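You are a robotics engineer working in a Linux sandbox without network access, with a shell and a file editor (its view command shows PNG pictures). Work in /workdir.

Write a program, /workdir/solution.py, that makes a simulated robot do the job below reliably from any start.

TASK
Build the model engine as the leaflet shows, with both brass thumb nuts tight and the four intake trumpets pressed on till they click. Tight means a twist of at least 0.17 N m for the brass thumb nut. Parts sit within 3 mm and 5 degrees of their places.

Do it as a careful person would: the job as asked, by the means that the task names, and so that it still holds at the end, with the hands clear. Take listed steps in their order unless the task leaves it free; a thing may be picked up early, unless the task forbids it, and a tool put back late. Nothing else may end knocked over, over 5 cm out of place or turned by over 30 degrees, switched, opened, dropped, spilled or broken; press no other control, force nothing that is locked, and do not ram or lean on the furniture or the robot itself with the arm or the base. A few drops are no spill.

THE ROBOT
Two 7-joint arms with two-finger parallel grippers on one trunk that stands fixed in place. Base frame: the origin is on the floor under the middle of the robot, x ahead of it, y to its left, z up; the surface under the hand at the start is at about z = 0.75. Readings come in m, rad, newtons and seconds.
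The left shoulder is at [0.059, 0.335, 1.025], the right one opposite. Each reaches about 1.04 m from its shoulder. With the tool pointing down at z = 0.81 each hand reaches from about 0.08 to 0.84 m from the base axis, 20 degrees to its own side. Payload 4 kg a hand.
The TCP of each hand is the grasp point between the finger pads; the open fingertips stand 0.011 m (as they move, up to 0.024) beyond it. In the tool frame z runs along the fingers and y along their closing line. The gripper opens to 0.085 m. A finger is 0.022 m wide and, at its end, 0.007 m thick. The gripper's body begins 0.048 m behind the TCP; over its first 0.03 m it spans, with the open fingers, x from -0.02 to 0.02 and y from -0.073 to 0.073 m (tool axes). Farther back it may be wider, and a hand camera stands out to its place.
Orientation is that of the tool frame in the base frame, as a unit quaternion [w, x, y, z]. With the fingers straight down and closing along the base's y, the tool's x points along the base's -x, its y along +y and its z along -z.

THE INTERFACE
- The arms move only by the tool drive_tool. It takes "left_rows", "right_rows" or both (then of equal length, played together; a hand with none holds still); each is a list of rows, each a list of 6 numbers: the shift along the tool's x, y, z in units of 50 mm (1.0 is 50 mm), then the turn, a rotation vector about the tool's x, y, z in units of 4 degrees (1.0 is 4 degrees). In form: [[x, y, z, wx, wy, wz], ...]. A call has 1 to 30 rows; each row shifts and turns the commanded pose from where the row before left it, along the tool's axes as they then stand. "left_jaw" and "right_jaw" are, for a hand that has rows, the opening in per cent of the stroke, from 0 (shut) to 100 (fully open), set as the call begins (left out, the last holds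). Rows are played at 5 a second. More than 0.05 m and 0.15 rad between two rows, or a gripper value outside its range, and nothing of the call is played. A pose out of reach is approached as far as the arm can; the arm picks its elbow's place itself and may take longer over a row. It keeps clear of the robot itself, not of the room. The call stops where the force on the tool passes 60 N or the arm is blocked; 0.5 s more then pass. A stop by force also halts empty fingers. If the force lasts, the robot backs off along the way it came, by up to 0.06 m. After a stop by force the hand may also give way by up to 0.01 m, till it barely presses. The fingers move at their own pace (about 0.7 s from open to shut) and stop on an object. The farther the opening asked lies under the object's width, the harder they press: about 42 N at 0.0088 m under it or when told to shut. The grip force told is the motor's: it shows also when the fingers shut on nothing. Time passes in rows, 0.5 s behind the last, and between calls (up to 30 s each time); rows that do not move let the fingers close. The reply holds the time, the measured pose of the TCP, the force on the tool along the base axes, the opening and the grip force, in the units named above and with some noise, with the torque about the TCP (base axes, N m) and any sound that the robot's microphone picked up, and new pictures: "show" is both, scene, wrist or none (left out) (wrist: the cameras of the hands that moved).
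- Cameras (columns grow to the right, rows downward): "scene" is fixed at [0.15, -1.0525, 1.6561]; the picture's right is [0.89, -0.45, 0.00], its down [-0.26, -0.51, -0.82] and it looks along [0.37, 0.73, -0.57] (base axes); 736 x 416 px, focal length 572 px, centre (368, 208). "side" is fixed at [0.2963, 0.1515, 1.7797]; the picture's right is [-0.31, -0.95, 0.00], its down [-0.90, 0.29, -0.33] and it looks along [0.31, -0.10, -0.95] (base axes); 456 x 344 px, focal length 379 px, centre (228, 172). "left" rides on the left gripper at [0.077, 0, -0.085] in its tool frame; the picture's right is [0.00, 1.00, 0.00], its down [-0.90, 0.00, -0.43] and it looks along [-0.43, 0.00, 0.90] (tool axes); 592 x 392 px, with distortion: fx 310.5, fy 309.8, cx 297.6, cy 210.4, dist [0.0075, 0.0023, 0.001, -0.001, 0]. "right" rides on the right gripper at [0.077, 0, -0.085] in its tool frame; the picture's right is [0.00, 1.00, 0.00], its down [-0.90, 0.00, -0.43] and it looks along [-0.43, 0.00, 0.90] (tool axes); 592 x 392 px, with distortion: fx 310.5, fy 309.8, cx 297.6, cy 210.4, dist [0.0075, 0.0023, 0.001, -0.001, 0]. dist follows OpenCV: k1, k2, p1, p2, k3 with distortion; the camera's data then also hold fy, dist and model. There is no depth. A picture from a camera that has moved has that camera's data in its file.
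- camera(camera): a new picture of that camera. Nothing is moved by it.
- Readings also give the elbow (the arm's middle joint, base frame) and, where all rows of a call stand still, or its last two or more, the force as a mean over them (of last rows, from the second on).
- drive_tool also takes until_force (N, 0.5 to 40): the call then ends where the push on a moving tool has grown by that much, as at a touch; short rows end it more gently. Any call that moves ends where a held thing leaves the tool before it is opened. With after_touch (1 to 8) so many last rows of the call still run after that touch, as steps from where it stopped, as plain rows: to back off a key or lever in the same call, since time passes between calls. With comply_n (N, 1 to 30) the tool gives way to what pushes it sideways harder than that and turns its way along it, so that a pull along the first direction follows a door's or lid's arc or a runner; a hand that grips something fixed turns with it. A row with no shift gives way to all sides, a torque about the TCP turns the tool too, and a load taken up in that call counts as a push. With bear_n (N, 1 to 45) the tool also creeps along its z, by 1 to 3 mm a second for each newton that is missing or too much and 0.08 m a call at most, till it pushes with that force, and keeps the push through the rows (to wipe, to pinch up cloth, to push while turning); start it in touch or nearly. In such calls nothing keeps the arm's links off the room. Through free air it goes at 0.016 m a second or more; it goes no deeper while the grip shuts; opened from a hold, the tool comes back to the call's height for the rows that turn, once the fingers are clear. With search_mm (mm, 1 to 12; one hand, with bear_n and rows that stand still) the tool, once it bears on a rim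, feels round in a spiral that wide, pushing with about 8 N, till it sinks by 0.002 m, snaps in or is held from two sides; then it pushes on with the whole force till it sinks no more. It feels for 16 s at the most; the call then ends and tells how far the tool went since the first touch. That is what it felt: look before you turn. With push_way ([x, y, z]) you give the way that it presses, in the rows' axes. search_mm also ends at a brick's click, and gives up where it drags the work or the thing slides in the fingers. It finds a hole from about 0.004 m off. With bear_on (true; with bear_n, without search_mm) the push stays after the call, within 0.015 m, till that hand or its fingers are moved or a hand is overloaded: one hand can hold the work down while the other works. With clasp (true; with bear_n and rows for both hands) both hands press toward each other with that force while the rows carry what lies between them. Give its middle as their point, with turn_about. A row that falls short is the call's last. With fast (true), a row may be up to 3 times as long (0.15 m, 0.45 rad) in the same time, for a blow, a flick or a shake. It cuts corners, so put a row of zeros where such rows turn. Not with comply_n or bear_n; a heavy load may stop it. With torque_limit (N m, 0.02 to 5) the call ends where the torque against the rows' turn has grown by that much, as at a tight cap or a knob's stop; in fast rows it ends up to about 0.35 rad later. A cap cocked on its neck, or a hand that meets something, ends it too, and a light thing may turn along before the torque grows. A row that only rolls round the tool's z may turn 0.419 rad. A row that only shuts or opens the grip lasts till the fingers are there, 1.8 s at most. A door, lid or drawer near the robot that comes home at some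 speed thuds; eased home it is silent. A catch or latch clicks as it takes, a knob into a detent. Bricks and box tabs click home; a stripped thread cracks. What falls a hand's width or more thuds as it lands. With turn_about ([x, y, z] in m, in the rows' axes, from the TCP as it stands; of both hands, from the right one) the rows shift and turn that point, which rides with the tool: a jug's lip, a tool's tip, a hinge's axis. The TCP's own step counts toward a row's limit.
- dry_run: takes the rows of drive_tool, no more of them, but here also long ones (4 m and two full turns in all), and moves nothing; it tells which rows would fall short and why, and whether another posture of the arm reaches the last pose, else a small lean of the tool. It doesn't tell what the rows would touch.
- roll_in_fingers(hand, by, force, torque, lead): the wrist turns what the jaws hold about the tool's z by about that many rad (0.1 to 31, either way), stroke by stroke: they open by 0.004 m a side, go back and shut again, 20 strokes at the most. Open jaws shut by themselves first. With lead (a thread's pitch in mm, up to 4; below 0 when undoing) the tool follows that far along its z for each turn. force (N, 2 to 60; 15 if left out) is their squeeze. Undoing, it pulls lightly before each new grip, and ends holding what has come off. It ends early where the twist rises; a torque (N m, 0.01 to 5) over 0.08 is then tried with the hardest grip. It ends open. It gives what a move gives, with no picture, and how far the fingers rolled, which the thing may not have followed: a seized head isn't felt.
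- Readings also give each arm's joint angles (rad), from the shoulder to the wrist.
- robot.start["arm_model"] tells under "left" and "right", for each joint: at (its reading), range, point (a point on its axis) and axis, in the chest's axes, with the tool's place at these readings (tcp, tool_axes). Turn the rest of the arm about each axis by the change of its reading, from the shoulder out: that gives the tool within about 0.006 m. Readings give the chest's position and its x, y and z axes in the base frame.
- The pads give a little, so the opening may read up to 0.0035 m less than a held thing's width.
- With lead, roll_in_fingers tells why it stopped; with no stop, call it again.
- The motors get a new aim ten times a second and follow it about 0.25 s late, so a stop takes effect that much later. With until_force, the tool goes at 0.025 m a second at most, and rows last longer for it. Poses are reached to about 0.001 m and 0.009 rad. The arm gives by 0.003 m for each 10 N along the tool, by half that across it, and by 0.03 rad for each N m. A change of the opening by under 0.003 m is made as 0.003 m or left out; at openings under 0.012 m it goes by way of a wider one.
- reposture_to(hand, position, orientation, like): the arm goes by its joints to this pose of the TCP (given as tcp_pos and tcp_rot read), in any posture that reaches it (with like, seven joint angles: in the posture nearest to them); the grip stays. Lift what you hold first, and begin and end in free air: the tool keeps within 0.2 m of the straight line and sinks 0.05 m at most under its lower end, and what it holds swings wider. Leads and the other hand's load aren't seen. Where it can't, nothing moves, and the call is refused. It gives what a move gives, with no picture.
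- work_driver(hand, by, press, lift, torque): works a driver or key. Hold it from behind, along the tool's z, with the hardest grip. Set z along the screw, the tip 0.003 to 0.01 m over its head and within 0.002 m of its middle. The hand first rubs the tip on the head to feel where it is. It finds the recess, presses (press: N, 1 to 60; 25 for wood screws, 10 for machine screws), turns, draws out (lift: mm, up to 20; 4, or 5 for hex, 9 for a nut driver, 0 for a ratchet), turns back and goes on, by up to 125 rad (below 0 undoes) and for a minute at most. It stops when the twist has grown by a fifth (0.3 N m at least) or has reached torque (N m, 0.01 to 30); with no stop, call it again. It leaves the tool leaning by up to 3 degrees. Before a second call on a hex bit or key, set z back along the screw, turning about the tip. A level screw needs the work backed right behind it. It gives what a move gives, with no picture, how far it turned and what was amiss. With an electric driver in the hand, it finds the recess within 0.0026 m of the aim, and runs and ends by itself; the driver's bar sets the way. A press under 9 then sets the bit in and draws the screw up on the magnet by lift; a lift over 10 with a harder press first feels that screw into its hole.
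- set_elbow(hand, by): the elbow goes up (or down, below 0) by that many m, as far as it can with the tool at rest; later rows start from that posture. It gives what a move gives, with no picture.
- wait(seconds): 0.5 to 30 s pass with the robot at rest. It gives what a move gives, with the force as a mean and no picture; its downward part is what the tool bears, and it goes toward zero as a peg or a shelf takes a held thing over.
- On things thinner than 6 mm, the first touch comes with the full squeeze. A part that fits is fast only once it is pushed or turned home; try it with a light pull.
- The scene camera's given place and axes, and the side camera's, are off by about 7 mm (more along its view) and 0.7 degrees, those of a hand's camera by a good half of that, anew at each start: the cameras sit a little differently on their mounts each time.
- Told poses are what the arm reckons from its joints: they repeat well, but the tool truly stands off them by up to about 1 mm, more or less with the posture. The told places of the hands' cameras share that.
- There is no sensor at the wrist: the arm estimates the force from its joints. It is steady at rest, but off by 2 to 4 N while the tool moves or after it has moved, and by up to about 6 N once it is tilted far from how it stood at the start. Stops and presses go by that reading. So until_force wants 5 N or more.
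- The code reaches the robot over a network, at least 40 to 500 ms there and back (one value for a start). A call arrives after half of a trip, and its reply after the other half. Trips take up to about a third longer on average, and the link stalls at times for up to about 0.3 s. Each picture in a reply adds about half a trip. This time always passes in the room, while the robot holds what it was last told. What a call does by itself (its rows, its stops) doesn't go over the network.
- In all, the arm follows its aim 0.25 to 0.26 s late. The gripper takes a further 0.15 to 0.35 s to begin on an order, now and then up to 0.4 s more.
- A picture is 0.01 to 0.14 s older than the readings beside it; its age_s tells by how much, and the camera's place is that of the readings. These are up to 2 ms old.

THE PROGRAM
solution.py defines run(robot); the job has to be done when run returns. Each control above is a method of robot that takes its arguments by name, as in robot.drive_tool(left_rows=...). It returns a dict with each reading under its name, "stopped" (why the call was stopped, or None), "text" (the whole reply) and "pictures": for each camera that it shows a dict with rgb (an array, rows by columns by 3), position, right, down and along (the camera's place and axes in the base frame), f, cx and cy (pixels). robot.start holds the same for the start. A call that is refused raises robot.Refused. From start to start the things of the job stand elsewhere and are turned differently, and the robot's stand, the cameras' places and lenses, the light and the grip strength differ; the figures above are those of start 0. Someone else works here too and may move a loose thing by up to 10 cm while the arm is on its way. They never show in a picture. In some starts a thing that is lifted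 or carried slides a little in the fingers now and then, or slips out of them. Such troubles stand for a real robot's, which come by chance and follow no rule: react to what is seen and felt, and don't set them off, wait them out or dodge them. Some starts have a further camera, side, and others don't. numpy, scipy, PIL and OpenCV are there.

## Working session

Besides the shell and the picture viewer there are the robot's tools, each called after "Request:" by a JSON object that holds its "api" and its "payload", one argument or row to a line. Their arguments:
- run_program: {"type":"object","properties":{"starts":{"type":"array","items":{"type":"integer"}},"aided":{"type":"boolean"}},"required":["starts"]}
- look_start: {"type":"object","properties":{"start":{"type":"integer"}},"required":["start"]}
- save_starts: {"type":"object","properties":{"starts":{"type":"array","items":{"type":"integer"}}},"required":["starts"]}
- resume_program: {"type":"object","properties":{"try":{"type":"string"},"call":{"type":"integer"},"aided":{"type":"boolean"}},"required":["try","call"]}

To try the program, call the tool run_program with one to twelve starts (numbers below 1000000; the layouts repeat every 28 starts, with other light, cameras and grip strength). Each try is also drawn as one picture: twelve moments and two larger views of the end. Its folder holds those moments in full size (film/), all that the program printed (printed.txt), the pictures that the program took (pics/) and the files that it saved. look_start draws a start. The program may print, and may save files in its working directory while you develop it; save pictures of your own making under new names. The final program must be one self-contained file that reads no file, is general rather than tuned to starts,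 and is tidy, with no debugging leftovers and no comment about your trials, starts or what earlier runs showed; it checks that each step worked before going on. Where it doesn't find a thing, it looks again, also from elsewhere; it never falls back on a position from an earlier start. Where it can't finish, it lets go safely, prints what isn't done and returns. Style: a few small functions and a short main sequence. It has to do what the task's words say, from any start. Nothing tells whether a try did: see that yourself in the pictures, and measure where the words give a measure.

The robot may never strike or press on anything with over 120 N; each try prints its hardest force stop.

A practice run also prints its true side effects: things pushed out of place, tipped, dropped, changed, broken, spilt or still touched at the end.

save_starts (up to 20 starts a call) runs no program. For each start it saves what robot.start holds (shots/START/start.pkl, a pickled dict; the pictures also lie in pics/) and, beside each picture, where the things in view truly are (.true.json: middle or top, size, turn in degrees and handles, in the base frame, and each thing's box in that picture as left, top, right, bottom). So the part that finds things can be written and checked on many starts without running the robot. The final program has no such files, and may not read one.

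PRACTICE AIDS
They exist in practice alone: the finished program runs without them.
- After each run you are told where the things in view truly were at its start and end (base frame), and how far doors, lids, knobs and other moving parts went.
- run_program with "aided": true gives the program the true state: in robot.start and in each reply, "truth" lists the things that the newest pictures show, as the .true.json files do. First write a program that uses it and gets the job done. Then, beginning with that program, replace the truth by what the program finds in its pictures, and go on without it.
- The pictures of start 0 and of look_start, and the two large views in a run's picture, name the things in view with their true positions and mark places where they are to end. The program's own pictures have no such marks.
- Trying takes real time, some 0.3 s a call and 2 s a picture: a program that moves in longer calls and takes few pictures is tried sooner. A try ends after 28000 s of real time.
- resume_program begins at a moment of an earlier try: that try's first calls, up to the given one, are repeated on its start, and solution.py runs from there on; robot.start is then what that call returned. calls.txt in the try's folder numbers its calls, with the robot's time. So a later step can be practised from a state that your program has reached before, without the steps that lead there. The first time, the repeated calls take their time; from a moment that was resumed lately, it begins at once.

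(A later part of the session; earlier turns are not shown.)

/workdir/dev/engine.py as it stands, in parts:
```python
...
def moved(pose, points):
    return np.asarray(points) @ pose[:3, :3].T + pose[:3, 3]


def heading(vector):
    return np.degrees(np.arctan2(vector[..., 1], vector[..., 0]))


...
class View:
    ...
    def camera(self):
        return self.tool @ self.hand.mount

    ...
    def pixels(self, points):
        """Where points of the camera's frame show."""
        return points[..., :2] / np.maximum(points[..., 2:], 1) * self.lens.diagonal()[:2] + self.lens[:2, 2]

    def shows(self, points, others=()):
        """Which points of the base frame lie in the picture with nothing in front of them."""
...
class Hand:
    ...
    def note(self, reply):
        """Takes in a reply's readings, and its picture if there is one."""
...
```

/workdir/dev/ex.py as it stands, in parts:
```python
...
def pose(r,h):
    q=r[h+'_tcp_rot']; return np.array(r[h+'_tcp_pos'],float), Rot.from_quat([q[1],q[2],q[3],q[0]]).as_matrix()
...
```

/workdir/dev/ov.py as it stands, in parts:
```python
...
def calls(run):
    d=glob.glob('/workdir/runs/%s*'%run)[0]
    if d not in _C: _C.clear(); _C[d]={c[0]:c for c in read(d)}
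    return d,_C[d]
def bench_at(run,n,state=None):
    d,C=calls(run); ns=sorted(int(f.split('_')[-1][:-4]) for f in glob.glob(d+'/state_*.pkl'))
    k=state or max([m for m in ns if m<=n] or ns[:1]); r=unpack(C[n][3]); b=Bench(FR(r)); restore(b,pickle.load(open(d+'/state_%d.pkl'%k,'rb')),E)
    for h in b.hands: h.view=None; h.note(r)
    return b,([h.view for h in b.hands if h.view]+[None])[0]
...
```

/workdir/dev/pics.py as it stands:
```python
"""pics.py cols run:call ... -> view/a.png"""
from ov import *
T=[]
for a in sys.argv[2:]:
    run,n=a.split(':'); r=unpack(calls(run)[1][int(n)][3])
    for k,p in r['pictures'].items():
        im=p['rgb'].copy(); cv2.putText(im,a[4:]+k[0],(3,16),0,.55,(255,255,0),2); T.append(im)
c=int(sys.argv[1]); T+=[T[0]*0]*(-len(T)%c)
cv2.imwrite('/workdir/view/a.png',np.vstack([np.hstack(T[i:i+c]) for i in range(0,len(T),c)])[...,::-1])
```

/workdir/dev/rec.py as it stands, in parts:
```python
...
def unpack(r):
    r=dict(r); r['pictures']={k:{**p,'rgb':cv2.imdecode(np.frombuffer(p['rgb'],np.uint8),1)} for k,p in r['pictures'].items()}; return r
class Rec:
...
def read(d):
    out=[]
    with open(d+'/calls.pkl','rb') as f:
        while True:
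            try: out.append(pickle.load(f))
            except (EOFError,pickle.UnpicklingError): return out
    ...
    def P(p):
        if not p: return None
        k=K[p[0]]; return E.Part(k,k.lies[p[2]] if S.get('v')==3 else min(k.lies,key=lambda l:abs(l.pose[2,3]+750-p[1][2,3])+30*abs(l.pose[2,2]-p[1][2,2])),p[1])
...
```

Request:
{"api": "run_program", "payload": {
  "starts": [112,113,114,116,117,118],
  "aided": true
}}

```text
start 112: the program ran to its end; ended at 796 s after 362 calls; force stops 0; side effects: none; picture: runs/037_start112/film.png
truly, at the start (base frame, m): engine crankcase middle [0.608, -0.101, 0.82], turned -86.0 degrees; crankshaft middle [0.742, -0.079, 0.775], turned -87.0 degrees; cylinder block middle [0.449, 0.158, 0.77], turned -156.0 degrees; cylinder liner middle [0.835, 0.236, 0.764], turned 45.0 degrees; cylinder liner middle [0.816, 0.186, 0.764], turned 139.0 degrees; cylinder liner middle [0.605, 0.067, 0.764], turned -81.0 degrees; cylinder liner middle [0.51, -0.11, 0.764], turned -155.0 degrees; cylinder head middle [0.604, -0.304, 0.767], turned -95.0 degrees; camshaft middle [0.755, -0.395, 0.757], turned -49.0 degrees; cam cover middle [0.715, 0.133, 0.762], turned -84.0 degrees; brass thumb nut middle [0.726, -0.218, 0.757], turned -43.0 degrees; brass thumb nut middle [0.45, -0.212, 0.757], turned 15.0 degrees; intake trumpet middle [0.48, 0.012, 0.76], turned -62.0 degrees; intake trumpet middle [0.727, -0.303, 0.76], turned 102.0 degrees; intake trumpet middle [0.673, -0.247, 0.76], turned 165.0 degrees; intake trumpet middle [0.796, -0.32, 0.76], turned 82.0 degrees
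truly, at the end (base frame, m): engine crankcase middle [0.608, -0.101, 0.82], turned -86.0 degrees; crankshaft middle [0.608, -0.101, 0.789], turned -86.0 degrees; cylinder block middle [0.381, -0.06, 0.768], turned 120.0 degrees; cylinder liner middle [0.835, 0.236, 0.764], turned 45.0 degrees; cylinder liner middle [0.816, 0.186, 0.764], turned 139.0 degrees; cylinder liner middle [0.605, 0.067, 0.764], turned -81.0 degrees; cylinder liner middle [0.51, -0.11, 0.764], turned -155.0 degrees; cylinder head middle [0.604, -0.304, 0.767], turned -95.0 degrees; camshaft middle [0.755, -0.395, 0.757], turned -49.0 degrees; cam cover middle [0.715, 0.133, 0.762], turned -84.0 degrees; brass thumb nut middle [0.726, -0.218, 0.757], turned -43.0 degrees; brass thumb nut middle [0.45, -0.212, 0.757], turned 15.0 degrees; intake trumpet middle [0.477, -0.004, 0.76], turned -82.0 degrees; intake trumpet middle [0.727, -0.303, 0.76], turned 102.0 degrees; intake trumpet middle [0.673, -0.247, 0.76], turned 165.0 degrees; intake trumpet middle [0.796, -0.32, 0.76], turned 82.0 degrees

start 113: the program ran to its end; ended at 886 s after 414 calls; force stops 0; side effects: none; picture: runs/037_start113/film.png
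truly, at the start (base frame, m): engine crankcase middle [0.595, 0.12, 0.82], turned -90.0 degrees; crankshaft middle [0.746, 0.11, 0.775], turned -82.0 degrees; cylinder block middle [0.554, 0.391, 0.77], turned 159.0 degrees; cylinder liner middle [0.769, 0.399, 0.764], turned 56.0 degrees; cylinder liner middle [0.738, 0.246, 0.764], turned -88.0 degrees; cylinder liner middle [0.599, 0.299, 0.764], turned -89.0 degrees; cylinder liner middle [0.422, 0.084, 0.764], turned 61.0 degrees; cylinder head middle [0.514, -0.098, 0.767], turned -89.0 degrees; camshaft middle [0.481, 0.194, 0.757], turned 151.0 degrees; cam cover middle [0.686, 0.324, 0.762], turned -95.0 degrees; brass thumb nut middle [0.673, -0.005, 0.757], turned 169.0 degrees; brass thumb nut middle [0.719, -0.05, 0.757], turned -6.0 degrees; intake trumpet middle [0.711, -0.137, 0.76], turned -84.0 degrees; intake trumpet middle [0.816, -0.164, 0.76], turned 159.0 degrees; intake trumpet middle [0.584, -0.037, 0.76], turned 5.0 degrees; intake trumpet middle [0.74, -0.192, 0.76], turned 90.0 degrees
truly, at the end (base frame, m): engine crankcase middle [0.595, 0.12, 0.82], turned -90.0 degrees; crankshaft middle [0.602, 0.115, 0.803], turned -98.0 degrees; cylinder block middle [0.554, 0.391, 0.77], turned 159.0 degrees; cylinder liner middle [0.769, 0.399, 0.764], turned 56.0 degrees; cylinder liner middle [0.738, 0.246, 0.764], turned -88.0 degrees; cylinder liner middle [0.599, 0.299, 0.764], turned -89.0 degrees; cylinder liner middle [0.422, 0.084, 0.764], turned 61.0 degrees; cylinder head middle [0.514, -0.098, 0.767], turned -89.0 degrees; camshaft middle [0.481, 0.194, 0.757], turned 151.0 degrees; cam cover middle [0.686, 0.324, 0.762], turned -95.0 degrees; brass thumb nut middle [0.673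, -0.005, 0.757], turned 169.0 degrees; brass thumb nut middle [0.719, -0.05, 0.757], turned -6.0 degrees; intake trumpet middle [0.711, -0.137, 0.76], turned -84.0 degrees; intake trumpet middle [0.816, -0.164, 0.76], turned 159.0 degrees; intake trumpet middle [0.584, -0.037, 0.76], turned 5.0 degrees; intake trumpet middle [0.74, -0.192, 0.76], turned 90.0 degrees

start 114: the program ran to its end; ended at 1197 s after 402 calls; force stops 0; side effects: none; picture: runs/037_start114/film.png
truly, at the start (base frame, m): engine crankcase middle [0.474, 0.011, 0.82], turned -124.0 degrees; crankshaft middle [0.724, 0.002, 0.775], turned -98.0 degrees; cylinder block middle [0.633, 0.319, 0.77], turned 178.0 degrees; cylinder liner middle [0.528, 0.239, 0.764], turned 142.0 degrees; cylinder liner middle [0.47, 0.205, 0.764], turned -16.0 degrees; cylinder liner middle [0.818, 0.28, 0.764], turned 30.0 degrees; cylinder liner middle [0.57, 0.151, 0.764], turned 82.0 degrees; cylinder head middle [0.582, -0.206, 0.767], turned -86.0 degrees; camshaft middle [0.687, 0.008, 0.769], turned -98.0 degrees; cam cover middle [0.67, 0.237, 0.762], turned 168.0 degrees; brass thumb nut middle [0.505, -0.152, 0.757], turned -102.0 degrees; brass thumb nut middle [0.37, -0.15, 0.757], turned -129.0 degrees; intake trumpet middle [0.68, -0.252, 0.76], turned 162.0 degrees; intake trumpet middle [0.694, -0.127, 0.76], turned -51.0 degrees; intake trumpet middle [0.719, -0.315, 0.76], turned 81.0 degrees; intake trumpet middle [0.621, 0.073, 0.76], turned -20.0 degrees
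truly, at the end (base frame, m): engine crankcase middle [0.474, 0.011, 0.82], turned -124.0 degrees; crankshaft middle [0.474, 0.011, 0.789], turned -124.0 degrees; cylinder block middle [0.474, 0.011, 0.814], turned 56.0 degrees; cylinder liner middle [0.497, 0.046, 0.82], turned 131.0 degrees; cylinder liner middle [0.45, -0.024, 0.82], turned -141.0 degrees; cylinder liner middle [0.466, -0.001, 0.82], turned 48.0 degrees; cylinder liner middle [0.481, 0.023, 0.82], turned 66.0 degrees; cylinder head middle [0.465, 0.017, 0.851], turned -124.0 degrees; camshaft middle [0.473, 0.01, 0.864], turned -124.0 degrees; cam cover middle [0.386, 0.103, 0.767], turned 12.0 degrees; brass thumb nut middle [0.516, -0.167, 0.757], turned -98.0 degrees; brass thumb nut middle [0.37, -0.15, 0.757], turned -129.0 degrees; intake trumpet middle [0.68, -0.252, 0.76], turned 162.0 degrees; intake trumpet middle [0.694, -0.127, 0.76], turned -51.0 degrees; intake trumpet middle [0.719, -0.315, 0.76], turned 81.0 degrees; intake trumpet middle [0.621, 0.073, 0.76], turned -20.0 degrees

start 116: the program ran to its end; ended at 801 s after 280 calls; force stops 0; side effects: none; picture: runs/037_start116/film.png
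truly, at the start (base frame, m): engine crankcase middle [0.595, 0.02, 0.82], turned -90.0 degrees; crankshaft middle [0.747, 0.014, 0.775], turned -88.0 degrees; cylinder block middle [0.476, 0.217, 0.77], turned -149.0 degrees; cylinder liner middle [0.543, 0.353, 0.764], turned -98.0 degrees; cylinder liner middle [0.484, -0.003, 0.764], turned -175.0 degrees; cylinder liner middle [0.784, 0.369, 0.764], turned 103.0 degrees; cylinder liner middle [0.762, 0.155, 0.764], turned 2.0 degrees; cylinder head middle [0.48, -0.226, 0.767], turned 176.0 degrees; camshaft middle [0.714, -0.109, 0.757], turned -179.0 degrees; cam cover middle [0.706, 0.23, 0.762], turned -84.0 degrees; brass thumb nut middle [0.814, -0.307, 0.757], turned 58.0 degrees; brass thumb nut middle [0.715, -0.213, 0.757], turned 47.0 degrees; intake trumpet middle [0.585, -0.132, 0.76], turned 132.0 degrees; intake trumpet middle [0.425, 0.023, 0.76], turned 39.0 degrees; intake trumpet middle [0.701, -0.312, 0.76], turned -100.0 degrees; intake trumpet middle [0.65, -0.157, 0.76], turned -3.0 degrees
truly, at the end (base frame, m): engine crankcase middle [0.595, 0.02, 0.82], turned -90.0 degrees; crankshaft middle [0.628, 0.02, 0.78], turned -90.0 degrees; cylinder block middle [0.476, 0.217, 0.77], turned -149.0 degrees; cylinder liner middle [0.543, 0.353, 0.764], turned -98.0 degrees; cylinder liner middle [0.484, -0.003, 0.764], turned -175.0 degrees; cylinder liner middle [0.784, 0.369, 0.764], turned 103.0 degrees; cylinder liner middle [0.762, 0.155, 0.764], turned 2.0 degrees; cylinder head middle [0.48, -0.226, 0.767], turned 176.0 degrees; camshaft middle [0.714, -0.109, 0.757], turned -179.0 degrees; cam cover middle [0.706, 0.23, 0.762], turned -84.0 degrees; brass thumb nut middle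 [0.814, -0.307, 0.757], turned 58.0 degrees; brass thumb nut middle [0.715, -0.213, 0.757], turned 47.0 degrees; intake trumpet middle [0.585, -0.132, 0.76], turned 132.0 degrees; intake trumpet middle [0.425, 0.023, 0.76], turned 39.0 degrees; intake trumpet middle [0.701, -0.312, 0.76], turned -100.0 degrees; intake trumpet middle [0.65, -0.157, 0.76], turned -3.0 degrees

start 117: the program ran to its end; ended at 813 s after 303 calls; force stops 0; side effects: none; picture: runs/037_start117/film.png
truly, at the start (base frame, m): engine crankcase middle [0.603, -0.124, 0.82], turned -83.0 degrees; crankshaft middle [0.737, -0.08, 0.775], turned -90.0 degrees; cylinder block middle [0.593, 0.095, 0.77], turned -82.0 degrees; cylinder liner middle [0.444, 0.102, 0.764], turned -100.0 degrees; cylinder liner middle [0.517, 0.183, 0.764], turned -27.0 degrees; cylinder liner middle [0.519, 0.139, 0.764], turned 7.0 degrees; cylinder liner middle [0.767, 0.196, 0.764], turned 71.0 degrees; cylinder head middle [0.728, -0.402, 0.767], turned 83.0 degrees; camshaft middle [0.483, -0.075, 0.757], turned 61.0 degrees; cam cover middle [0.676, 0.094, 0.762], turned -93.0 degrees; brass thumb nut middle [0.386, -0.298, 0.757], turned -30.0 degrees; brass thumb nut middle [0.513, -0.281, 0.757], turned -62.0 degrees; intake trumpet middle [0.411, -0.022, 0.76], turned -77.0 degrees; intake trumpet middle [0.682, -0.279, 0.76], turned -47.0 degrees; intake trumpet middle [0.61, -0.301, 0.76], turned 122.0 degrees; intake trumpet middle [0.738, -0.231, 0.76], turned 8.0 degrees
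truly, at the end (base frame, m): engine crankcase middle [0.603, -0.124, 0.82], turned -83.0 degrees; crankshaft middle [0.603, -0.125, 0.789], turned -83.0 degrees; cylinder block middle [0.379, 0.082, 0.768], turned -60.0 degrees; cylinder liner middle [0.444, 0.102, 0.764], turned -100.0 degrees; cylinder liner middle [0.517, 0.183, 0.764], turned -27.0 degrees; cylinder liner middle [0.519, 0.139, 0.764], turned 7.0 degrees; cylinder liner middle [0.767, 0.196, 0.764], turned 71.0 degrees; cylinder head middle [0.728, -0.402, 0.767], turned 83.0 degrees; camshaft middle [0.483, -0.075, 0.757], turned 61.0 degrees; cam cover middle [0.682, 0.093, 0.762], turned -94.0 degrees; brass thumb nut middle [0.386, -0.298, 0.757], turned -30.0 degrees; brass thumb nut middle [0.513, -0.281, 0.757], turned -62.0 degrees; intake trumpet middle [0.411, -0.022, 0.76], turned -77.0 degrees; intake trumpet middle [0.682, -0.279, 0.76], turned -47.0 degrees; intake trumpet middle [0.61, -0.301, 0.76], turned 122.0 degrees; intake trumpet middle [0.738, -0.231, 0.76], turned 8.0 degrees

start 118: the program ran to its end; ended at 607 s after 177 calls; force stops 0; side effects: none; picture: runs/037_start118/film.png
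truly, at the start (base frame, m): engine crankcase middle [0.595, 0.02, 0.82], turned -90.0 degrees; crankshaft middle [0.725, -0.001, 0.775], turned -93.0 degrees; cylinder block middle [0.469, 0.157, 0.77], turned 0.0 degrees; cylinder liner middle [0.456, 0.217, 0.764], turned 99.0 degrees; cylinder liner middle [0.741, 0.122, 0.764], turned -47.0 degrees; cylinder liner middle [0.694, 0.157, 0.764], turned 92.0 degrees; cylinder liner middle [0.466, 0.076, 0.764], turned -120.0 degrees; cylinder head middle [0.569, -0.181, 0.767], turned -95.0 degrees; camshaft middle [0.391, -0.04, 0.757], turned -65.0 degrees; cam cover middle [0.657, 0.268, 0.762], turned -99.0 degrees; brass thumb nut middle [0.684, -0.133, 0.757], turned -102.0 degrees; brass thumb nut middle [0.406, -0.105, 0.757], turned 113.0 degrees; intake trumpet middle [0.725, -0.235, 0.76], turned -95.0 degrees; intake trumpet middle [0.824, -0.25, 0.76], turned 133.0 degrees; intake trumpet middle [0.48, -0.024, 0.76], turned -60.0 degrees; intake trumpet middle [0.714, -0.288, 0.76], turned 100.0 degrees
truly, at the end (base frame, m): engine crankcase middle [0.597, 0.02, 0.82], turned -91.0 degrees; crankshaft middle [0.637, 0.014, 0.78], turned -99.0 degrees; cylinder block middle [0.469, 0.157, 0.77], turned 0.0 degrees; cylinder liner middle [0.456, 0.217, 0.764], turned 99.0 degrees; cylinder liner middle [0.741, 0.122, 0.764], turned -47.0 degrees; cylinder liner middle [0.694, 0.157, 0.764], turned 92.0 degrees; cylinder liner middle [0.466, 0.076, 0.764], turned -120.0 degrees; cylinder head middle [0.569, -0.181, 0.767], turned -95.0 degrees; camshaft middle [0.391, -0.04, 0.757], turned -65.0 degrees; cam cover middle [0.657, 0.268, 0.762], turned -99.0 degrees; brass thumb nut middle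 [0.684, -0.133, 0.757], turned -102.0 degrees; brass thumb nut middle [0.406, -0.105, 0.757], turned 113.0 degrees; intake trumpet middle [0.725, -0.235, 0.76], turned -95.0 degrees; intake trumpet middle [0.824, -0.25, 0.76], turned 133.0 degrees; intake trumpet middle [0.48, -0.024, 0.76], turned -60.0 degrees; intake trumpet middle [0.714, -0.288, 0.76], turned 100.0 degrees
```

```bash
cd /workdir; awk '{if($2>m)m=$2}END{print m}' dev/mon.txt; sort -k2 -n dev/mon.txt | tail -1; for s in 112 117 114; do echo "== $s"; grep 'SCEN\|DROPPED\|FOUND\|PRINT\|FAILED\|END\|PLAN' runs/037_start$s*/log.txt | grep -v 'PLAN cylinder liner' | head -24 | cut -c1-130; done
```

```text
2709
21:33:25  2709 1275 | 414 383 539 426 488 404 
== 112
   0    0 SCENARIO 1 {'block': 0.5, 'liner': 0.95, 'cover': 0.4, 'nut': 0.9}
  10   49 PLAN crankshaft r cost 8 from [741.7 -79.2 24.5] tilt 22 -> seat tilt 10 w24 0.9s J56 [35.9 81.9]
  27   78 PLAN cylinder block r cost 3 from [448.2 158.2 -0.4] tilt 0 -> seat tilt 0 w36 2.6s J56 [32.5 78.5]
  38  102 DROPPED cylinder block row 10/21 over [-134.9 -95.8 156.2]
  39  103 PRINT Trouble: the cylinder block slipped out of the fingers
  70  183 PRINT Trouble: the cylinder block is not home in its seat
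  87  217    FOUND [479.1 49.3 749.9] lie 0
  90  254 PLAN cylinder block r cost 3 from [479.1 49.3 -0.1] tilt 0 -> seat tilt 0 w36 2.9s J56 [29.2 72.6]
 138  318 PRINT Trouble: the cylinder block does not go into its seat
 157  384 PLAN cylinder block r cost 18 held -> stage0 [380.0 -60.0] tilt 1 w36 1.0s J56 [32.9 81.6]
 163  394 PLAN cylinder block r cost 2 from [380.0 -60.0 0.0] tilt 0 -> seat tilt 0 w36 2.3s J56 [31.5 46.0]
 215  457 PRINT Trouble: the cylinder block does not go into its seat
 242  538 PLAN cylinder block r cost 18 held -> stage0 [380.0 -60.0] tilt 1 w36 1.3s J56 [21.4 68.8]
 248  548 PLAN cylinder block r cost 2 from [380.0 -60.0 0.0] tilt 0 -> seat tilt 0 w36 2.4s J56 [23.2 43.5]
 296  608 PRINT Trouble: the cylinder block does not go into its seat
 323  689 PLAN cylinder block r cost 18 held -> stage0 [380.0 -60.0] tilt 1 w36 1.1s J56 [9.7 66.4]
 329  698 PLAN cylinder block r cost 2 from [380.0 -60.0 0.0] tilt 0 -> seat tilt 0 w36 2.4s J56 [9.5 41.0]
 330  703 PRINT Trouble: the cylinder block is not where it was
 355  750    FOUND [379.5 -60.4 749.9] lie 0
 357  784 PLAN cylinder block l cost 16 from [379.5 -60.4 -0.1] tilt 10 -> seat tilt 10 w36 2.5s J56 [27.6 70.6]
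 358  788 PRINT Trouble: the cylinder block is not where it was
 358  788 FAILED cylinder block
 362  796 END {'liner': 0.95, 'cover': 0.4, 'nut': 0.9}
== 117
   0    0 SCENARIO 5 {'block': 0.25, 'head': 0.6, 'cover': 0.7, 'trumpet': 0.8}
  10   51 PLAN crankshaft r cost 9 from [737.9 -79.9 24.4] tilt 22 -> seat tilt 10 w24 0.9s J56 [38.0 83.5]
  27   84 PLAN cylinder block r cost 5 from [594.2 95.4 -0.0] tilt 0 -> seat tilt 0 w36 1.5s J56 [34.6 76.5]
  30   97 PLAN cylinder block l cost 6 from [591.0 148.5 -0.1] tilt 10 -> seat tilt 10 w36 1.6s J56 [5.1 72.4]
  32  101 PLAN cylinder block l cost 6 from [589.1 164.9 -0.1] tilt 10 -> seat tilt 10 w36 1.5s J56 [9.6 49.4]
  40  118 DROPPED cylinder block row 4/16 over [-222.5 5.1 106.9]
  41  119 PRINT Trouble: the cylinder block slipped out of the fingers
  73  209 PRINT Trouble: the cylinder block is not home in its seat
 113  321 PRINT Trouble: the cylinder block is not home in its seat
 154  431 PRINT Trouble: the cylinder block is not home in its seat
 179  484    FOUND [627.5 171.3 750.1] lie 0
 182  521 PLAN cylinder block l cost 7 from [627.5 171.3 0.1] tilt 10 -> seat tilt 10 w36 1.1s J56 [24.1 75.1]
 183  526 PRINT Trouble: the cylinder block is not where it was
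 208  580    FOUND [627.5 171.0 750.2] lie 0
 210  614 PLAN cylinder block l cost 19 from [627.5 171.0 0.2] tilt 10 -> seat tilt 10 w36 3.4s J56 [29.3 71.1]
 263  691 PRINT Trouble: the cylinder block does not go into its seat
 291  783 PLAN cylinder block l cost 19 held -> stage0 [380.0 80.0] tilt 10 w36 1.2s J56 [27.6 70.9]
 298  800 PLAN cylinder block r cost 2 from [380.0 80.0 0.0] tilt 0 -> seat tilt 0 w36 1.3s J56 [-4.0 72.2]
 299  804 PRINT Trouble: the cylinder block is not where it was
 299  804 FAILED cylinder block
 303  813 END {'head': 0.6, 'cover': 0.7, 'trumpet': 0.8}
== 114
   0    0 SCENARIO 3 {'liner': 0.7, 'head': 0.8, 'cover': 0.9, 'nut': 0.5}
  11   62 PLAN crankshaft l cost 12 from [723.6 3.7 24.5] tilt 22 -> seat tilt 10 w24 1.0s J56 [23.3 73.2]
  27   96 PLAN cylinder block l cost 3 from [632.4 320.0 0.2] tilt 0 -> seat tilt 0 w36 1.6s J56 [26.5 63.1]
  51  154 DROPPED cylinder liner row 8/12 over [-58.4 -16.0 163.6]
  52  155 PRINT Trouble: the cylinder liner slipped out of the fingers
  60  174    FOUND [817.0 281.0 750.0] lie 0
  60  174    FOUND [569.2 152.0 750.0] lie 0
  60  174    FOUND [472.1 122.8 759.8] lie 1
  60  174    FOUND [527.2 240.0 750.0] lie 0
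  99  285 PRINT Trouble: the cylinder liner slipped out of the fingers
 108  309    FOUND [637.3 177.2 750.0] lie 0
 108  309    FOUND [472.0 122.8 759.8] lie 1
 156  437 PLAN cylinder head r cost 5 from [592.2 -204.2 -0.7] tilt 0 -> seat tilt 0 w57 0.1s J56 [31.6 80.4]
 166  457 DROPPED cylinder head row 9/12 over [-0.2 55.0 162.0]
 167  459 PRINT Trouble: the cylinder head slipped out of the fingers
 175  479    FOUND [538.9 -73.2 749.6] lie 0
 178  510 PLAN cylinder head r cost 26 from [538.9 -73.2 -0.4] tilt 0 -> stage0 [380.0 80.0] tilt 0 w58 1.3s J56 [34.9 72.3]
 193  545 PLAN cylinder head l cost 4 from [380.0 80.0 0.0] tilt 0 -> seat tilt 0 w57 0.1s J56 [4.9 72.5]
 214  581 PLAN camshaft l cost 4 from [684.3 9.7 19.2] tilt 10 -> seat tilt 0 w12 0.4s J56 [25.3 66.9]
 235  618 PLAN cam cover l cost 6 from [670.0 238.1 -0.4] tilt 0 -> seat tilt 0 w35 0.1s J56 [25.2 71.8]
 242  639 DROPPED cam cover row 18/21 over [-0.0 -50.0 156.0]
 243  641 PRINT Trouble: the cam cover slipped out of the fingers
 251  659    FOUND [381.6 134.2 750.1] lie 0
 254  692 PLAN cam cover l cost 5 from [381.6 134.2 0.1] tilt 0 -> seat tilt 0 w35 0.2s J56 [28.1 72.3]
```

```bash
cd /workdir; for s in 113 116 118; do echo "== $s"; grep 'SCEN\|DROPPED\|FOUND\|PRINT\|FAILED\|END\|PLAN\|SEATED\|TOOK' runs/037_start$s*/log.txt | head -18 | cut -c1-130; done; grep -h "slipped" runs/0{1,2,30,33,34}*/log.txt runs/0{1,2,30,33,34}*/printed.txt 2>/dev/null | grep PRINT | awk '{print $5,$6,$7}' | sort | uniq -c
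```

```text
== 113
   0    0 SCENARIO 0 {'crank': 0.9, 'liner': 0.3, 'camshaft': 0.5, 'trumpet': 0.6}
  10   47 PLAN crankshaft l cost 9 from [744.9 109.9 24.6] tilt 22 -> seat tilt 10 w24 1.0s J56 [47.3 86.0]
  18   63 DROPPED crankshaft row 9/10 over [-0.0 -0.0 166.6]
  19   64 PRINT Trouble: the crankshaft slipped out of the fingers
  29  117   NOT SEATED inf crankshaft 8/1/7 [0.2 -1.2 1.8 0.0 -0.4 0.1] 0.06
  42  136   NOT SEATED inf crankshaft 7/6/7 [0.6 -1.5 2.5 0.0 1.7 0.2] 0.06
  43  140   NOT SEATED inf crankshaft 4/5/3 [4.8 -3.0 7.3 0.0 5.6 0.4] 0.11
  56  157   NOT SEATED inf crankshaft 2/0/8 [7.9 -2.2 13.8 -0.0 -6.3 0.5] 0.21
  57  161   NOT SEATED inf crankshaft 6/8/12 [7.6 -1.0 13.4 -0.1 -6.7 1.4] 0.24
  72  181   NOT SEATED inf crankshaft 5/7/6 [8.2 -2.2 13.5 -0.0 -5.6 0.6] 0.20
  72  181 PRINT Trouble: the crankshaft is not home in its seat
  91  248   NOT SEATED inf crankshaft 6/8/5 [8.1 -2.2 13.6 -0.0 -5.5 0.6] 0.20
 107  268   NOT SEATED inf crankshaft 5/1/7 [8.1 -2.4 12.4 -0.0 -6.2 0.6] 0.18
 108  272   NOT SEATED inf crankshaft 1/6/0 [0.0 -0.5 1.0 0.0 1.6 0.7] 0.04
 121  290   NOT SEATED inf crankshaft 6/3/5 [8.2 -2.4 12.3 -0.0 -6.3 0.7] 0.18
 122  294   NOT SEATED inf crankshaft 6/10/8 [8.0 -1.3 12.5 -0.1 -6.3 1.3] 0.22
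 136  313   NOT SEATED inf crankshaft 5/4/8 [7.9 -1.0 18.7 -0.0 0.5 0.9] 0.19
 136  313 PRINT Trouble: the crankshaft is not home in its seat
== 116
   0    0 SCENARIO 4 {'crank': 0.8, 'block': 0.8, 'camshaft': 0.8, 'nut': 0.75}
  10   51 PLAN crankshaft l cost 9 from [746.9 15.0 24.4] tilt 20 -> seat tilt 0 w24 0.9s J56 [34.2 77.8]
  23   74 DROPPED crankshaft row 8/10 over [-0.0 -0.0 166.6]
  24   75 PRINT Trouble: the crankshaft slipped out of the fingers
  34  129   NOT SEATED inf crankshaft 4/4/2 [-2.6 0.1 -2.4 0.0 -0.9 0.1] 0.12
  41  141   NOT SEATED inf crankshaft 3/3/4 [-2.4 0.0 -3.3 0.0 -0.8 -0.3] 0.11
  42  145   NOT SEATED inf crankshaft 7/8/10 [-2.3 0.3 -0.6 0.0 -1.4 -0.4] 0.15
  50  157   NOT SEATED inf crankshaft 6/6/2 [-2.4 0.4 -2.7 -0.0 -0.6 -0.1] 0.13
  51  161   NOT SEATED inf crankshaft 4/1/3 [-2.4 -0.2 -2.4 0.0 -1.1 0.1] 0.10
  57  171   NOT SEATED inf crankshaft 1/3/3 [-2.5 0.4 -3.4 -0.0 -0.6 0.1] 0.11
  57  171 PRINT Trouble: the crankshaft is not home in its seat
  76  245   NOT SEATED inf crankshaft 7/6/3 [-2.3 0.3 -2.8 -0.0 -1.0 0.1] 0.13
  82  255   NOT SEATED inf crankshaft 3/3/5 [-2.4 -0.2 0.4 -0.0 -1.0 -0.2] 0.10
  83  259   NOT SEATED inf crankshaft 8/9/10 [-2.2 0.6 -1.8 0.0 -1.8 0.1] 0.14
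  90  271   NOT SEATED inf crankshaft 5/3/2 [-2.2 -0.1 -2.3 0.0 -1.2 -0.3] 0.11
  91  275   NOT SEATED inf crankshaft 4/0/3 [-2.2 -0.1 -2.4 0.0 -1.5 0.1] 0.10
  97  286   NOT SEATED inf crankshaft 3/2/4 [-2.2 0.3 -2.6 0.0 -1.0 -0.1] 0.10
  97  286 PRINT Trouble: the crankshaft is not home in its seat
== 118
   0    0 SCENARIO 2 {'crank': 0.6, 'head': 0.4, 'camshaft': 0.95, 'trumpet': 0.95}
  10   50 PLAN crankshaft l cost 9 from [724.8 -0.0 24.6] tilt 20 -> seat tilt 0 w24 1.1s J56 [24.6 73.2]
  21   69 DROPPED crankshaft row 6/10 over [4.0 22.4 184.3]
  22   70 PRINT Trouble: the crankshaft slipped out of the fingers
  30   86    FOUND [636.6 17.3 775.3] lie 1
  32  123   NOT SEATED inf crankshaft 9/10/9 [-2.4 1.9 -1.4 0.0 0.2 -0.2] 0.13
  33  123 PLAN crankshaft l cost 37 from [636.6 17.3 25.3] tilt 14 -> seat tilt 10 w24 4.4s J56 [14.9 71.4]
  37  143 PRINT Trouble: the hand met something on its way to the crankshaft
  54  178    FOUND [635.5 15.6 779.3] lie 1
  56  211 PLAN crankshaft l cost 47 from [635.5 15.6 29.3] tilt 21 -> seat tilt 10 w24 4.2s J56 [24.3 71.1]
  60  228 PRINT Trouble: the hand met something on its way to the crankshaft
  77  263    FOUND [637.9 15.2 779.2] lie 1
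  79  296 PLAN crankshaft r cost 60 from [637.9 15.2 29.2] tilt 2 -> seat tilt 0 w24 4.5s J56 [9.1 75.1]
  82  309 PRINT Trouble: the hand met something on its way to the crankshaft
 107  360    FOUND [637.8 15.3 779.6] lie 1
 109  393 PLAN crankshaft l cost 70 from [637.8 15.3 29.6] tilt 2 -> seat tilt 0 w24 4.3s J56 [25.9 69.6]
 113  407 PRINT Trouble: the hand met something on its way to the crankshaft
 138  457    FOUND [637.6 15.3 779.6] lie 1
      1 the cam cover
      5 the camshaft slipped
      2 the crankshaft slipped
      2 the cylinder block
      2 the cylinder head
      3 the intake trumpet
      2 the thumb nut
```

```bash
cd /workdir/dev; cat > t_slip.py <<'E'
import glob,os,re,pickle,numpy as np
from rec import read
tot=0
for d in sorted(glob.glob('/workdir/runs/0*')):
    if int(d.split('/')[-1][:3]) in (31,32,35,36,37) or not os.path.exists(d+'/log.txt') or not os.path.exists(d+'/calls.pkl'): continue
    L=open(d+'/log.txt').read().split('\n'); picks=sum('took w' in l for l in L); tot+=picks
    ev=[l for l in L if 'PRINT' in l and 'slipped' in l]
    if not ev: continue
    C={c[0]:c for c in read(d)}
    for l in ev:
        n=int(l.split()[0]); h='left' if 'left_rows' in C[n][2] else 'right'
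        k=max(m for m in C if m<n and C[m][2].get(h+'_jaw') is not None); p0=np.array(C[k][3][h+'_tcp_pos'])*1000; r=C[n][3]; p=np.array(r[h+'_tcp_pos'])*1000
        row=re.findall(r'row (\d+)',str(r['stopped']))
        print(d.split('/')[-1],l.split('Trouble: the ')[1].split(' slipped')[0].ljust(15),'calls',n-k,'dt %.1f'%(r['t']-C[k][3]['t']),'up %.0f'%(p-p0)[2],'far %.0f'%np.hypot(*(p-p0)[:2]),'row',row,'/',len(C[n][2][h+'_rows']),'built' if 'is built' in L[-2]+L[-1] else '-')
print(tot,'picks')
E
python t_slip.py
```

```text
022_start37 thumb nut       calls 12 dt 257.8 up 28 far 5 row [] / 2 -
023_start35 cylinder head   calls 2 dt 2.5 up 205 far 3 row ['5'] / 21 built
030_start29 cylinder head   calls 1 dt 1.4 up 54 far 0 row ['3'] / 3 built
030_start32 camshaft        calls 1 dt 1.2 up 56 far 1 row ['3'] / 3 built
030_start32 thumb nut       calls 1 dt 1.5 up 55 far 1 row ['3'] / 3 built
030_start42 intake trumpet  calls 2 dt 2.6 up 166 far 1 row ['4'] / 25 -
030_start42 intake trumpet  calls 2 dt 4.7 up 204 far 185 row ['16'] / 22 -
030_start43 crankshaft      calls 2 dt 5.7 up 144 far 205 row ['20'] / 20 -
030_start48 camshaft        calls 1 dt 1.0 up 41 far 1 row ['3'] / 3 -
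030_start48 camshaft        calls 1 dt 1.2 up 55 far 0 row ['3'] / 3 -
033_start76 camshaft        calls 1 dt 1.3 up 36 far 1 row ['3'] / 3 built
033_start76 camshaft        calls 1 dt 1.3 up 39 far 1 row ['3'] / 3 built
033_start77 cylinder block  calls 1 dt 1.8 up 56 far 1 row ['3'] / 3 built
033_start77 intake trumpet  calls 2 dt 4.9 up 156 far 238 row ['11'] / 15 built
034_start108 crankshaft      calls 2 dt 4.4 up 143 far 161 row ['11'] / 11 -
034_start108 cylinder block  calls 2 dt 3.1 up 143 far 13 row ['4'] / 15 -
034_start110 cam cover       calls 1 dt 1.6 up 56 far 0 row ['3'] / 3 built
562 picks
```

```bash
cd /workdir/dev; grep -h "spot\|LOCATE\|PLAN\|PRINT" ../runs/037_start114/log.txt | sed -n '/cam cover/,$p' | head -8 | cut -c1-120;  grep -h "spot\|LOCATE" ../runs/037_start112/log.txt | head -6 | cut -c1-120; grep -h "spot\|LOCATE" ../runs/037_start117/log.txt | cut -c1-60 | head -14;  grep -h "LOCATE" ../runs/037_start11[368]/log.txt | cut -c1-20 | tr '\n' ' '; python pics.py 3 037_start112:91 037_start117:183 037_start114:255 037_start113:29 037_start116:34 037_start118:35
```

```text
 235  618 PLAN cam cover l cost 6 from [670.0 238.1 -0.4] tilt 0 -> seat tilt 0 w35 0.1s J56 [25.2 71.8]
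 236  625   spot 47/47/43/43/73/73/46/46 m 42 [0.6 1.1 -0.1 0.0 -0.0 -0.1]
 243  641 PRINT Trouble: the cam cover slipped out of the fingers
 251  659 LOCATE 25s engine [473.3 11.8 -124.2] {'cover': 1, ' rest': 1, 'b nut': 2, 'umpet': 4}
 254  692 PLAN cam cover l cost 5 from [381.6 134.2 0.1] tilt 0 -> seat tilt 0 w35 0.2s J56 [28.1 72.3]
 255  696   spot 53/53/48/48/63/63/53/53 m 49 [-0.1 -0.5 -0.0 -0.0 -0.0 0.3]
 262  708 PRINT Trouble: the cam cover slipped out of the fingers
 279  746 LOCATE 48s engine [473.4 11.7 -124.1] {'cover': 1, ' rest': 1, 'b nut': 2, 'umpet': 4}
   8   15 LOCATE 26s engine [607.6 -101.3 -86.4] {'block': 1, 'cover': 1, ' head': 1, 'shaft': 2, ' rest': 1, 'b nut': 2
  11   53   spot 66/66/53/53/32/32/32/32 m 25 [-0.1 -1.2 0.1 0.0 0.0 -0.1]
  28   88   spot 55/55/31/31/79/79/56/56 m 44 [0.6 0.2 -0.1 0.0 -0.0 0.1]
  47  120 LOCATE 24s engine [607.6 -101.2 -86.4] {'cover': 1, ' head': 1, ' rest': 1, 'b nut': 2, 'umpet': 4, 'shaft': 1
  87  217 LOCATE 41s engine [607.5 -101.2 -86.4] {'cover': 1, 'block': 1, ' head': 1, ' rest': 1, 'b nut': 2, 'umpet': 4
  91  261   spot 10/10/13/13/19/19/15/15 m 16 [-1.9 -0.3 0.0 -0.0 0.0 -0.3]
   8   17 LOCATE 26s engine [603.7 -124.1 -83.0] {'cover': 1
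  11   56   spot 63/63/54/54/28/28/27/27 m 23 [-0.7 -0.2 0.2
  28   91   spot 49/49/31/31/77/77/53/53 m 34 [53.0 -4.0 -0.
  31  101   spot 49/49/56/56/74/74/49/49 m 39 [16.5 -0.7 0.1
  33  106   spot 52/52/47/47/73/73/51/51 m 41 [-0.2 -0.0 0.1
  50  139 LOCATE 25s engine [603.7 -124.3 -83.0] {'cover': 1
  90  246 LOCATE 40s engine [603.5 -124.2 -83.0] {'cover': 1
 130  358 LOCATE 39s engine [603.7 -124.3 -83.0] {'cover': 1
 179  484 LOCATE 58s engine [603.5 -124.0 -82.9] {'cover': 1
 183  526    !! spot the cylinder block is not where it was 
 208  580 LOCATE 60s engine [603.3 -124.1 -83.0] {'cover': 1
 211  618   spot 14/14/19/19/13/13/12/12 m 13 [0.0 -0.2 0.0 
 289  750 LOCATE 58s engine [603.3 -124.1 -83.0] {'cover': 1
 299  804    !! spot the cylinder block is not where it was 
   8   13 LOCATE 26s   27   81 LOCATE 28s   89  211 LOCATE 45s  153  346 LOCATE 43s  222  486 LOCATE 63s  293  632 LOCATE 64s  362  776 LOCATE 64s    8   16 LOCATE 26s   32   93 LOCATE 28s   74  208 LOCATE 43s  114  325 LOCATE 43s  162  457 LOCATE 60s  207  586 LOCATE 64s  255  718 LOCATE 65s    8   16 LOCATE 27s   30   86 LOCATE 29s   54  178 LOCATE 46s   77  263 LOCATE 48s  107  360 LOCATE 64s  138  457 LOCATE 66s  168  552 LOCATE 69s 
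```

View /workdir/view/a.png

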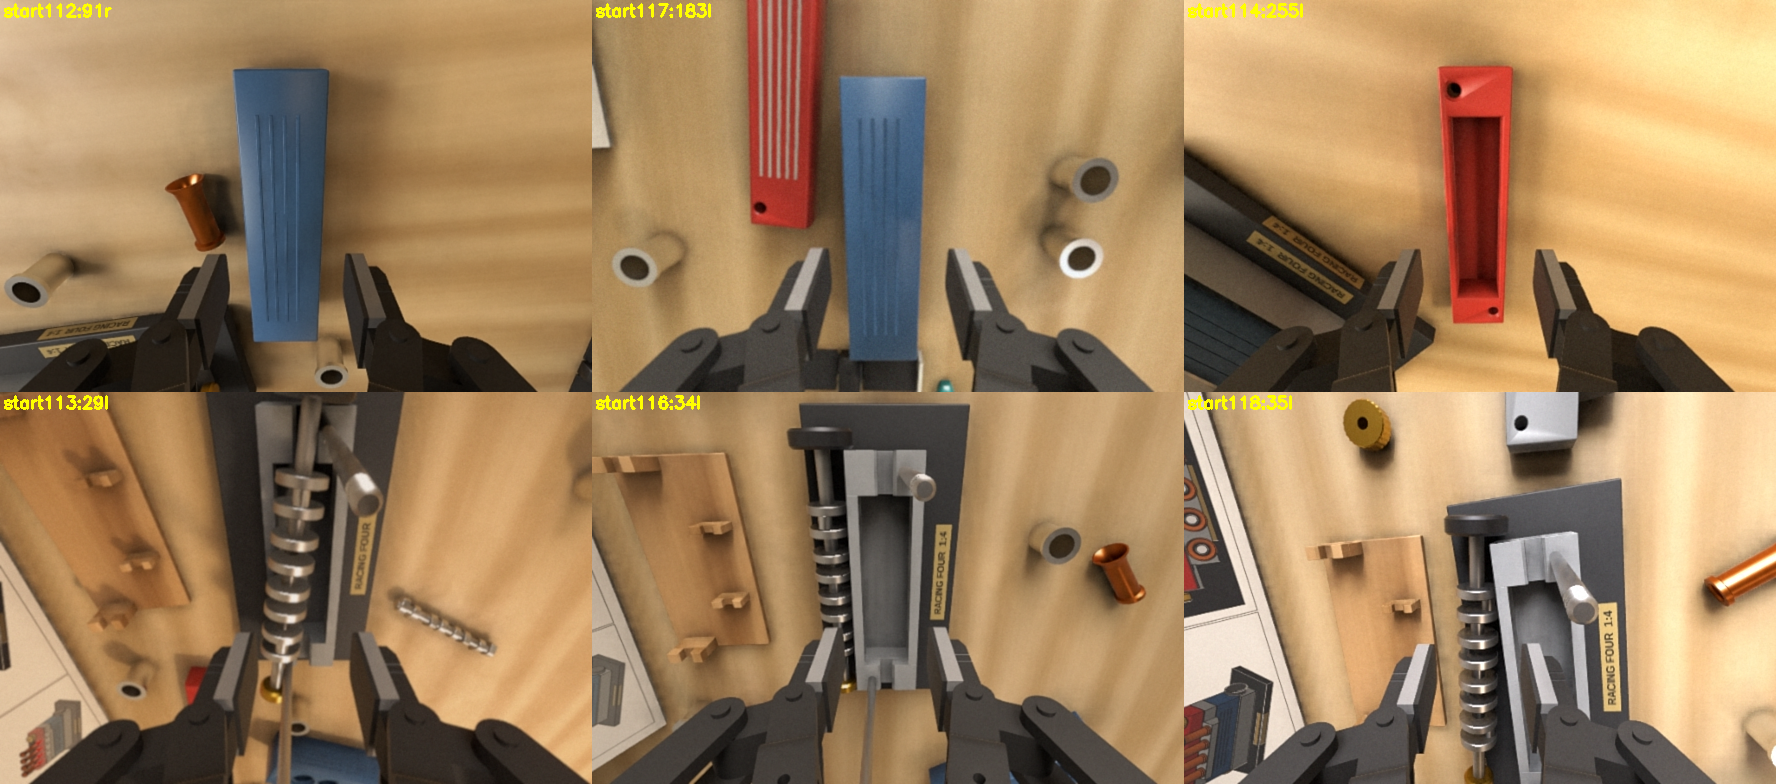

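```bash
cd /workdir/dev; cat > t_b1.py <<'E'
from ov import *
T=[]
for run,n,name in (('037_start112',87,'block'),('037_start117',179,'block'),('037_start114',251,'cover')):
    d,C=calls(run); b,_=bench_at(run,n,n); P=[p for p in b.loose if name in p.kind.name][0]; out=[]
    print(run,P.pose[:3,3],heading(P.pose[:3,0]),[ (t['centre'],t['yaw'],t['tilt']) for k in range(n-3,n+1) for t in C[k][3].get('truth',[]) if name in t['name']][:1])
    for k in [k for k in sorted(C) if n-30<k<=n and len(C[k][3].get('pictures',{}))==2]:
        r=unpack(C[k][3])
        for h in b.hands:
            h.note(r); v=h.view; c=moved(P.pose,[(0,0,18),(78,0,18),(-78,0,18)])
            if v.shows(c).all():
                e=moved(inv(P.pose),v.camera[:3,3]); u=v.pixels(moved(inv(v.camera),c))[0]
                out.append((e[1]/norm(e),cv2.resize(cv2.getRectSubPix(v.image,(190,190),tuple(map(float,u))),None,fx=2,fy=2,interpolation=cv2.INTER_CUBIC)))
    out.sort(key=lambda o:o[0]); print([round(o[0],2) for o in out]); T.append(np.hstack([o[1] for o in out[:2]+out[-2:]]))
cv2.imwrite('/workdir/view/a.png',np.vstack(T)[...,::-1])
E
python t_b1.py
```

```text
037_start112 [479.11  49.32 749.9 ] 174.42864234127376 [([0.481, 0.048, 0.768], 174.0, 90)]
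[np.float64(-0.27), np.float64(-0.1), np.float64(0.0), np.float64(0.43)]
037_start117 [627.51 171.29 750.13] 91.81917024168884 [([0.629, 0.171, 0.768], -88.0, 90)]
[np.float64(0.15), np.float64(0.28), np.float64(0.32), np.float64(0.33), np.float64(0.36), np.float64(0.42), np.float64(0.53), np.float64(0.54), np.float64(0.55)]
037_start114 [381.62 134.24 750.11] 11.597946242289222 [([0.382, 0.133, 0.762], 12.0, 180)]
[]Traceback (most recent call last):
  File "/workdir/dev/t_b1.py", line 13, in <module>
    out.sort(key=lambda o:o[0]); print([round(o[0],2) for o in out]); T.append(np.hstack([o[1] for o in out[:2]+out[-2:]]))
                                                                               ~~~~~~~~~^^^^^^^^^^^^^^^^^^^^^^^^^^^^^^^^^^
    return _nx.concatenate(arrs, 1, dtype=dtype, casting=casting)
           ~~~~~~~~~~~~~~~^^^^^^^^^^^^^^^^^^^^^^^^^^^^^^^^^^^^^^^
ValueError: need at least one array to concatenate
```

View /workdir/view/a.png

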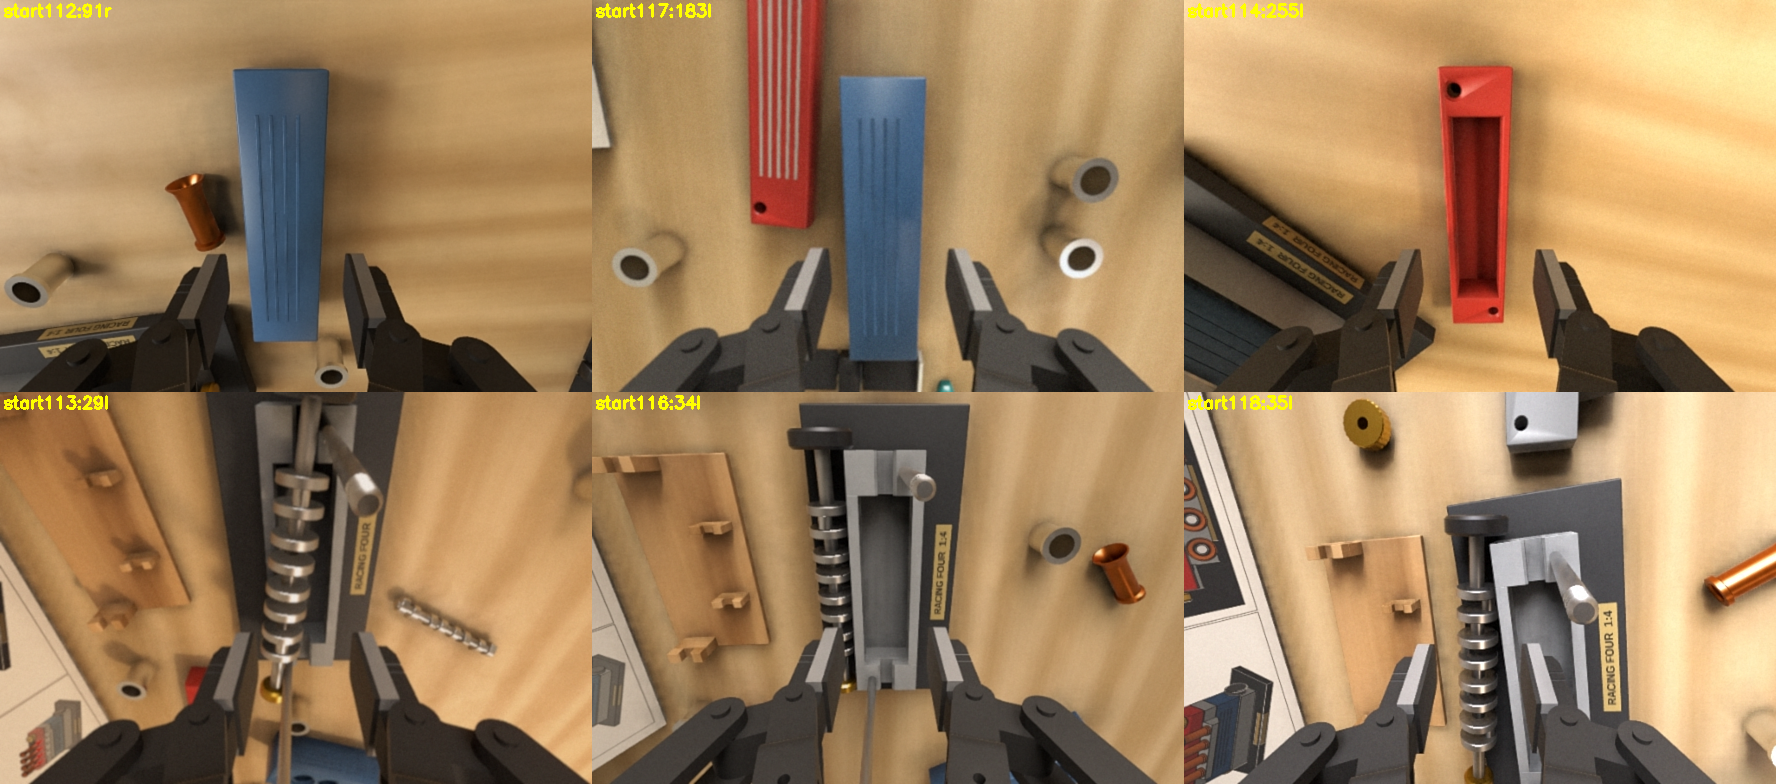

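```bash
cd /workdir/dev; sed -i 's/if v.shows(c).all():/if v.shows(c)[0]:/; s/T.append(np.hstack(\[o\[1\] for o in out\[:2\]+out\[-2:\]\]))/T.append(np.hstack([o[1] for o in (out*4)[:2]+(out*4)[-2:]]))/' t_b1.py; sed -i 's/print(\[round(o\[0\],2) for o in out\]); //' t_b1.py; python t_b1.py
```

```text
037_start112 [479.11  49.32 749.9 ] 174.42864234127376 [([0.481, 0.048, 0.768], 174.0, 90)]
037_start117 [627.51 171.29 750.13] 91.81917024168884 [([0.629, 0.171, 0.768], -88.0, 90)]
037_start114 [381.62 134.24 750.11] 11.597946242289222 [([0.382, 0.133, 0.762], 12.0, 180)]
```

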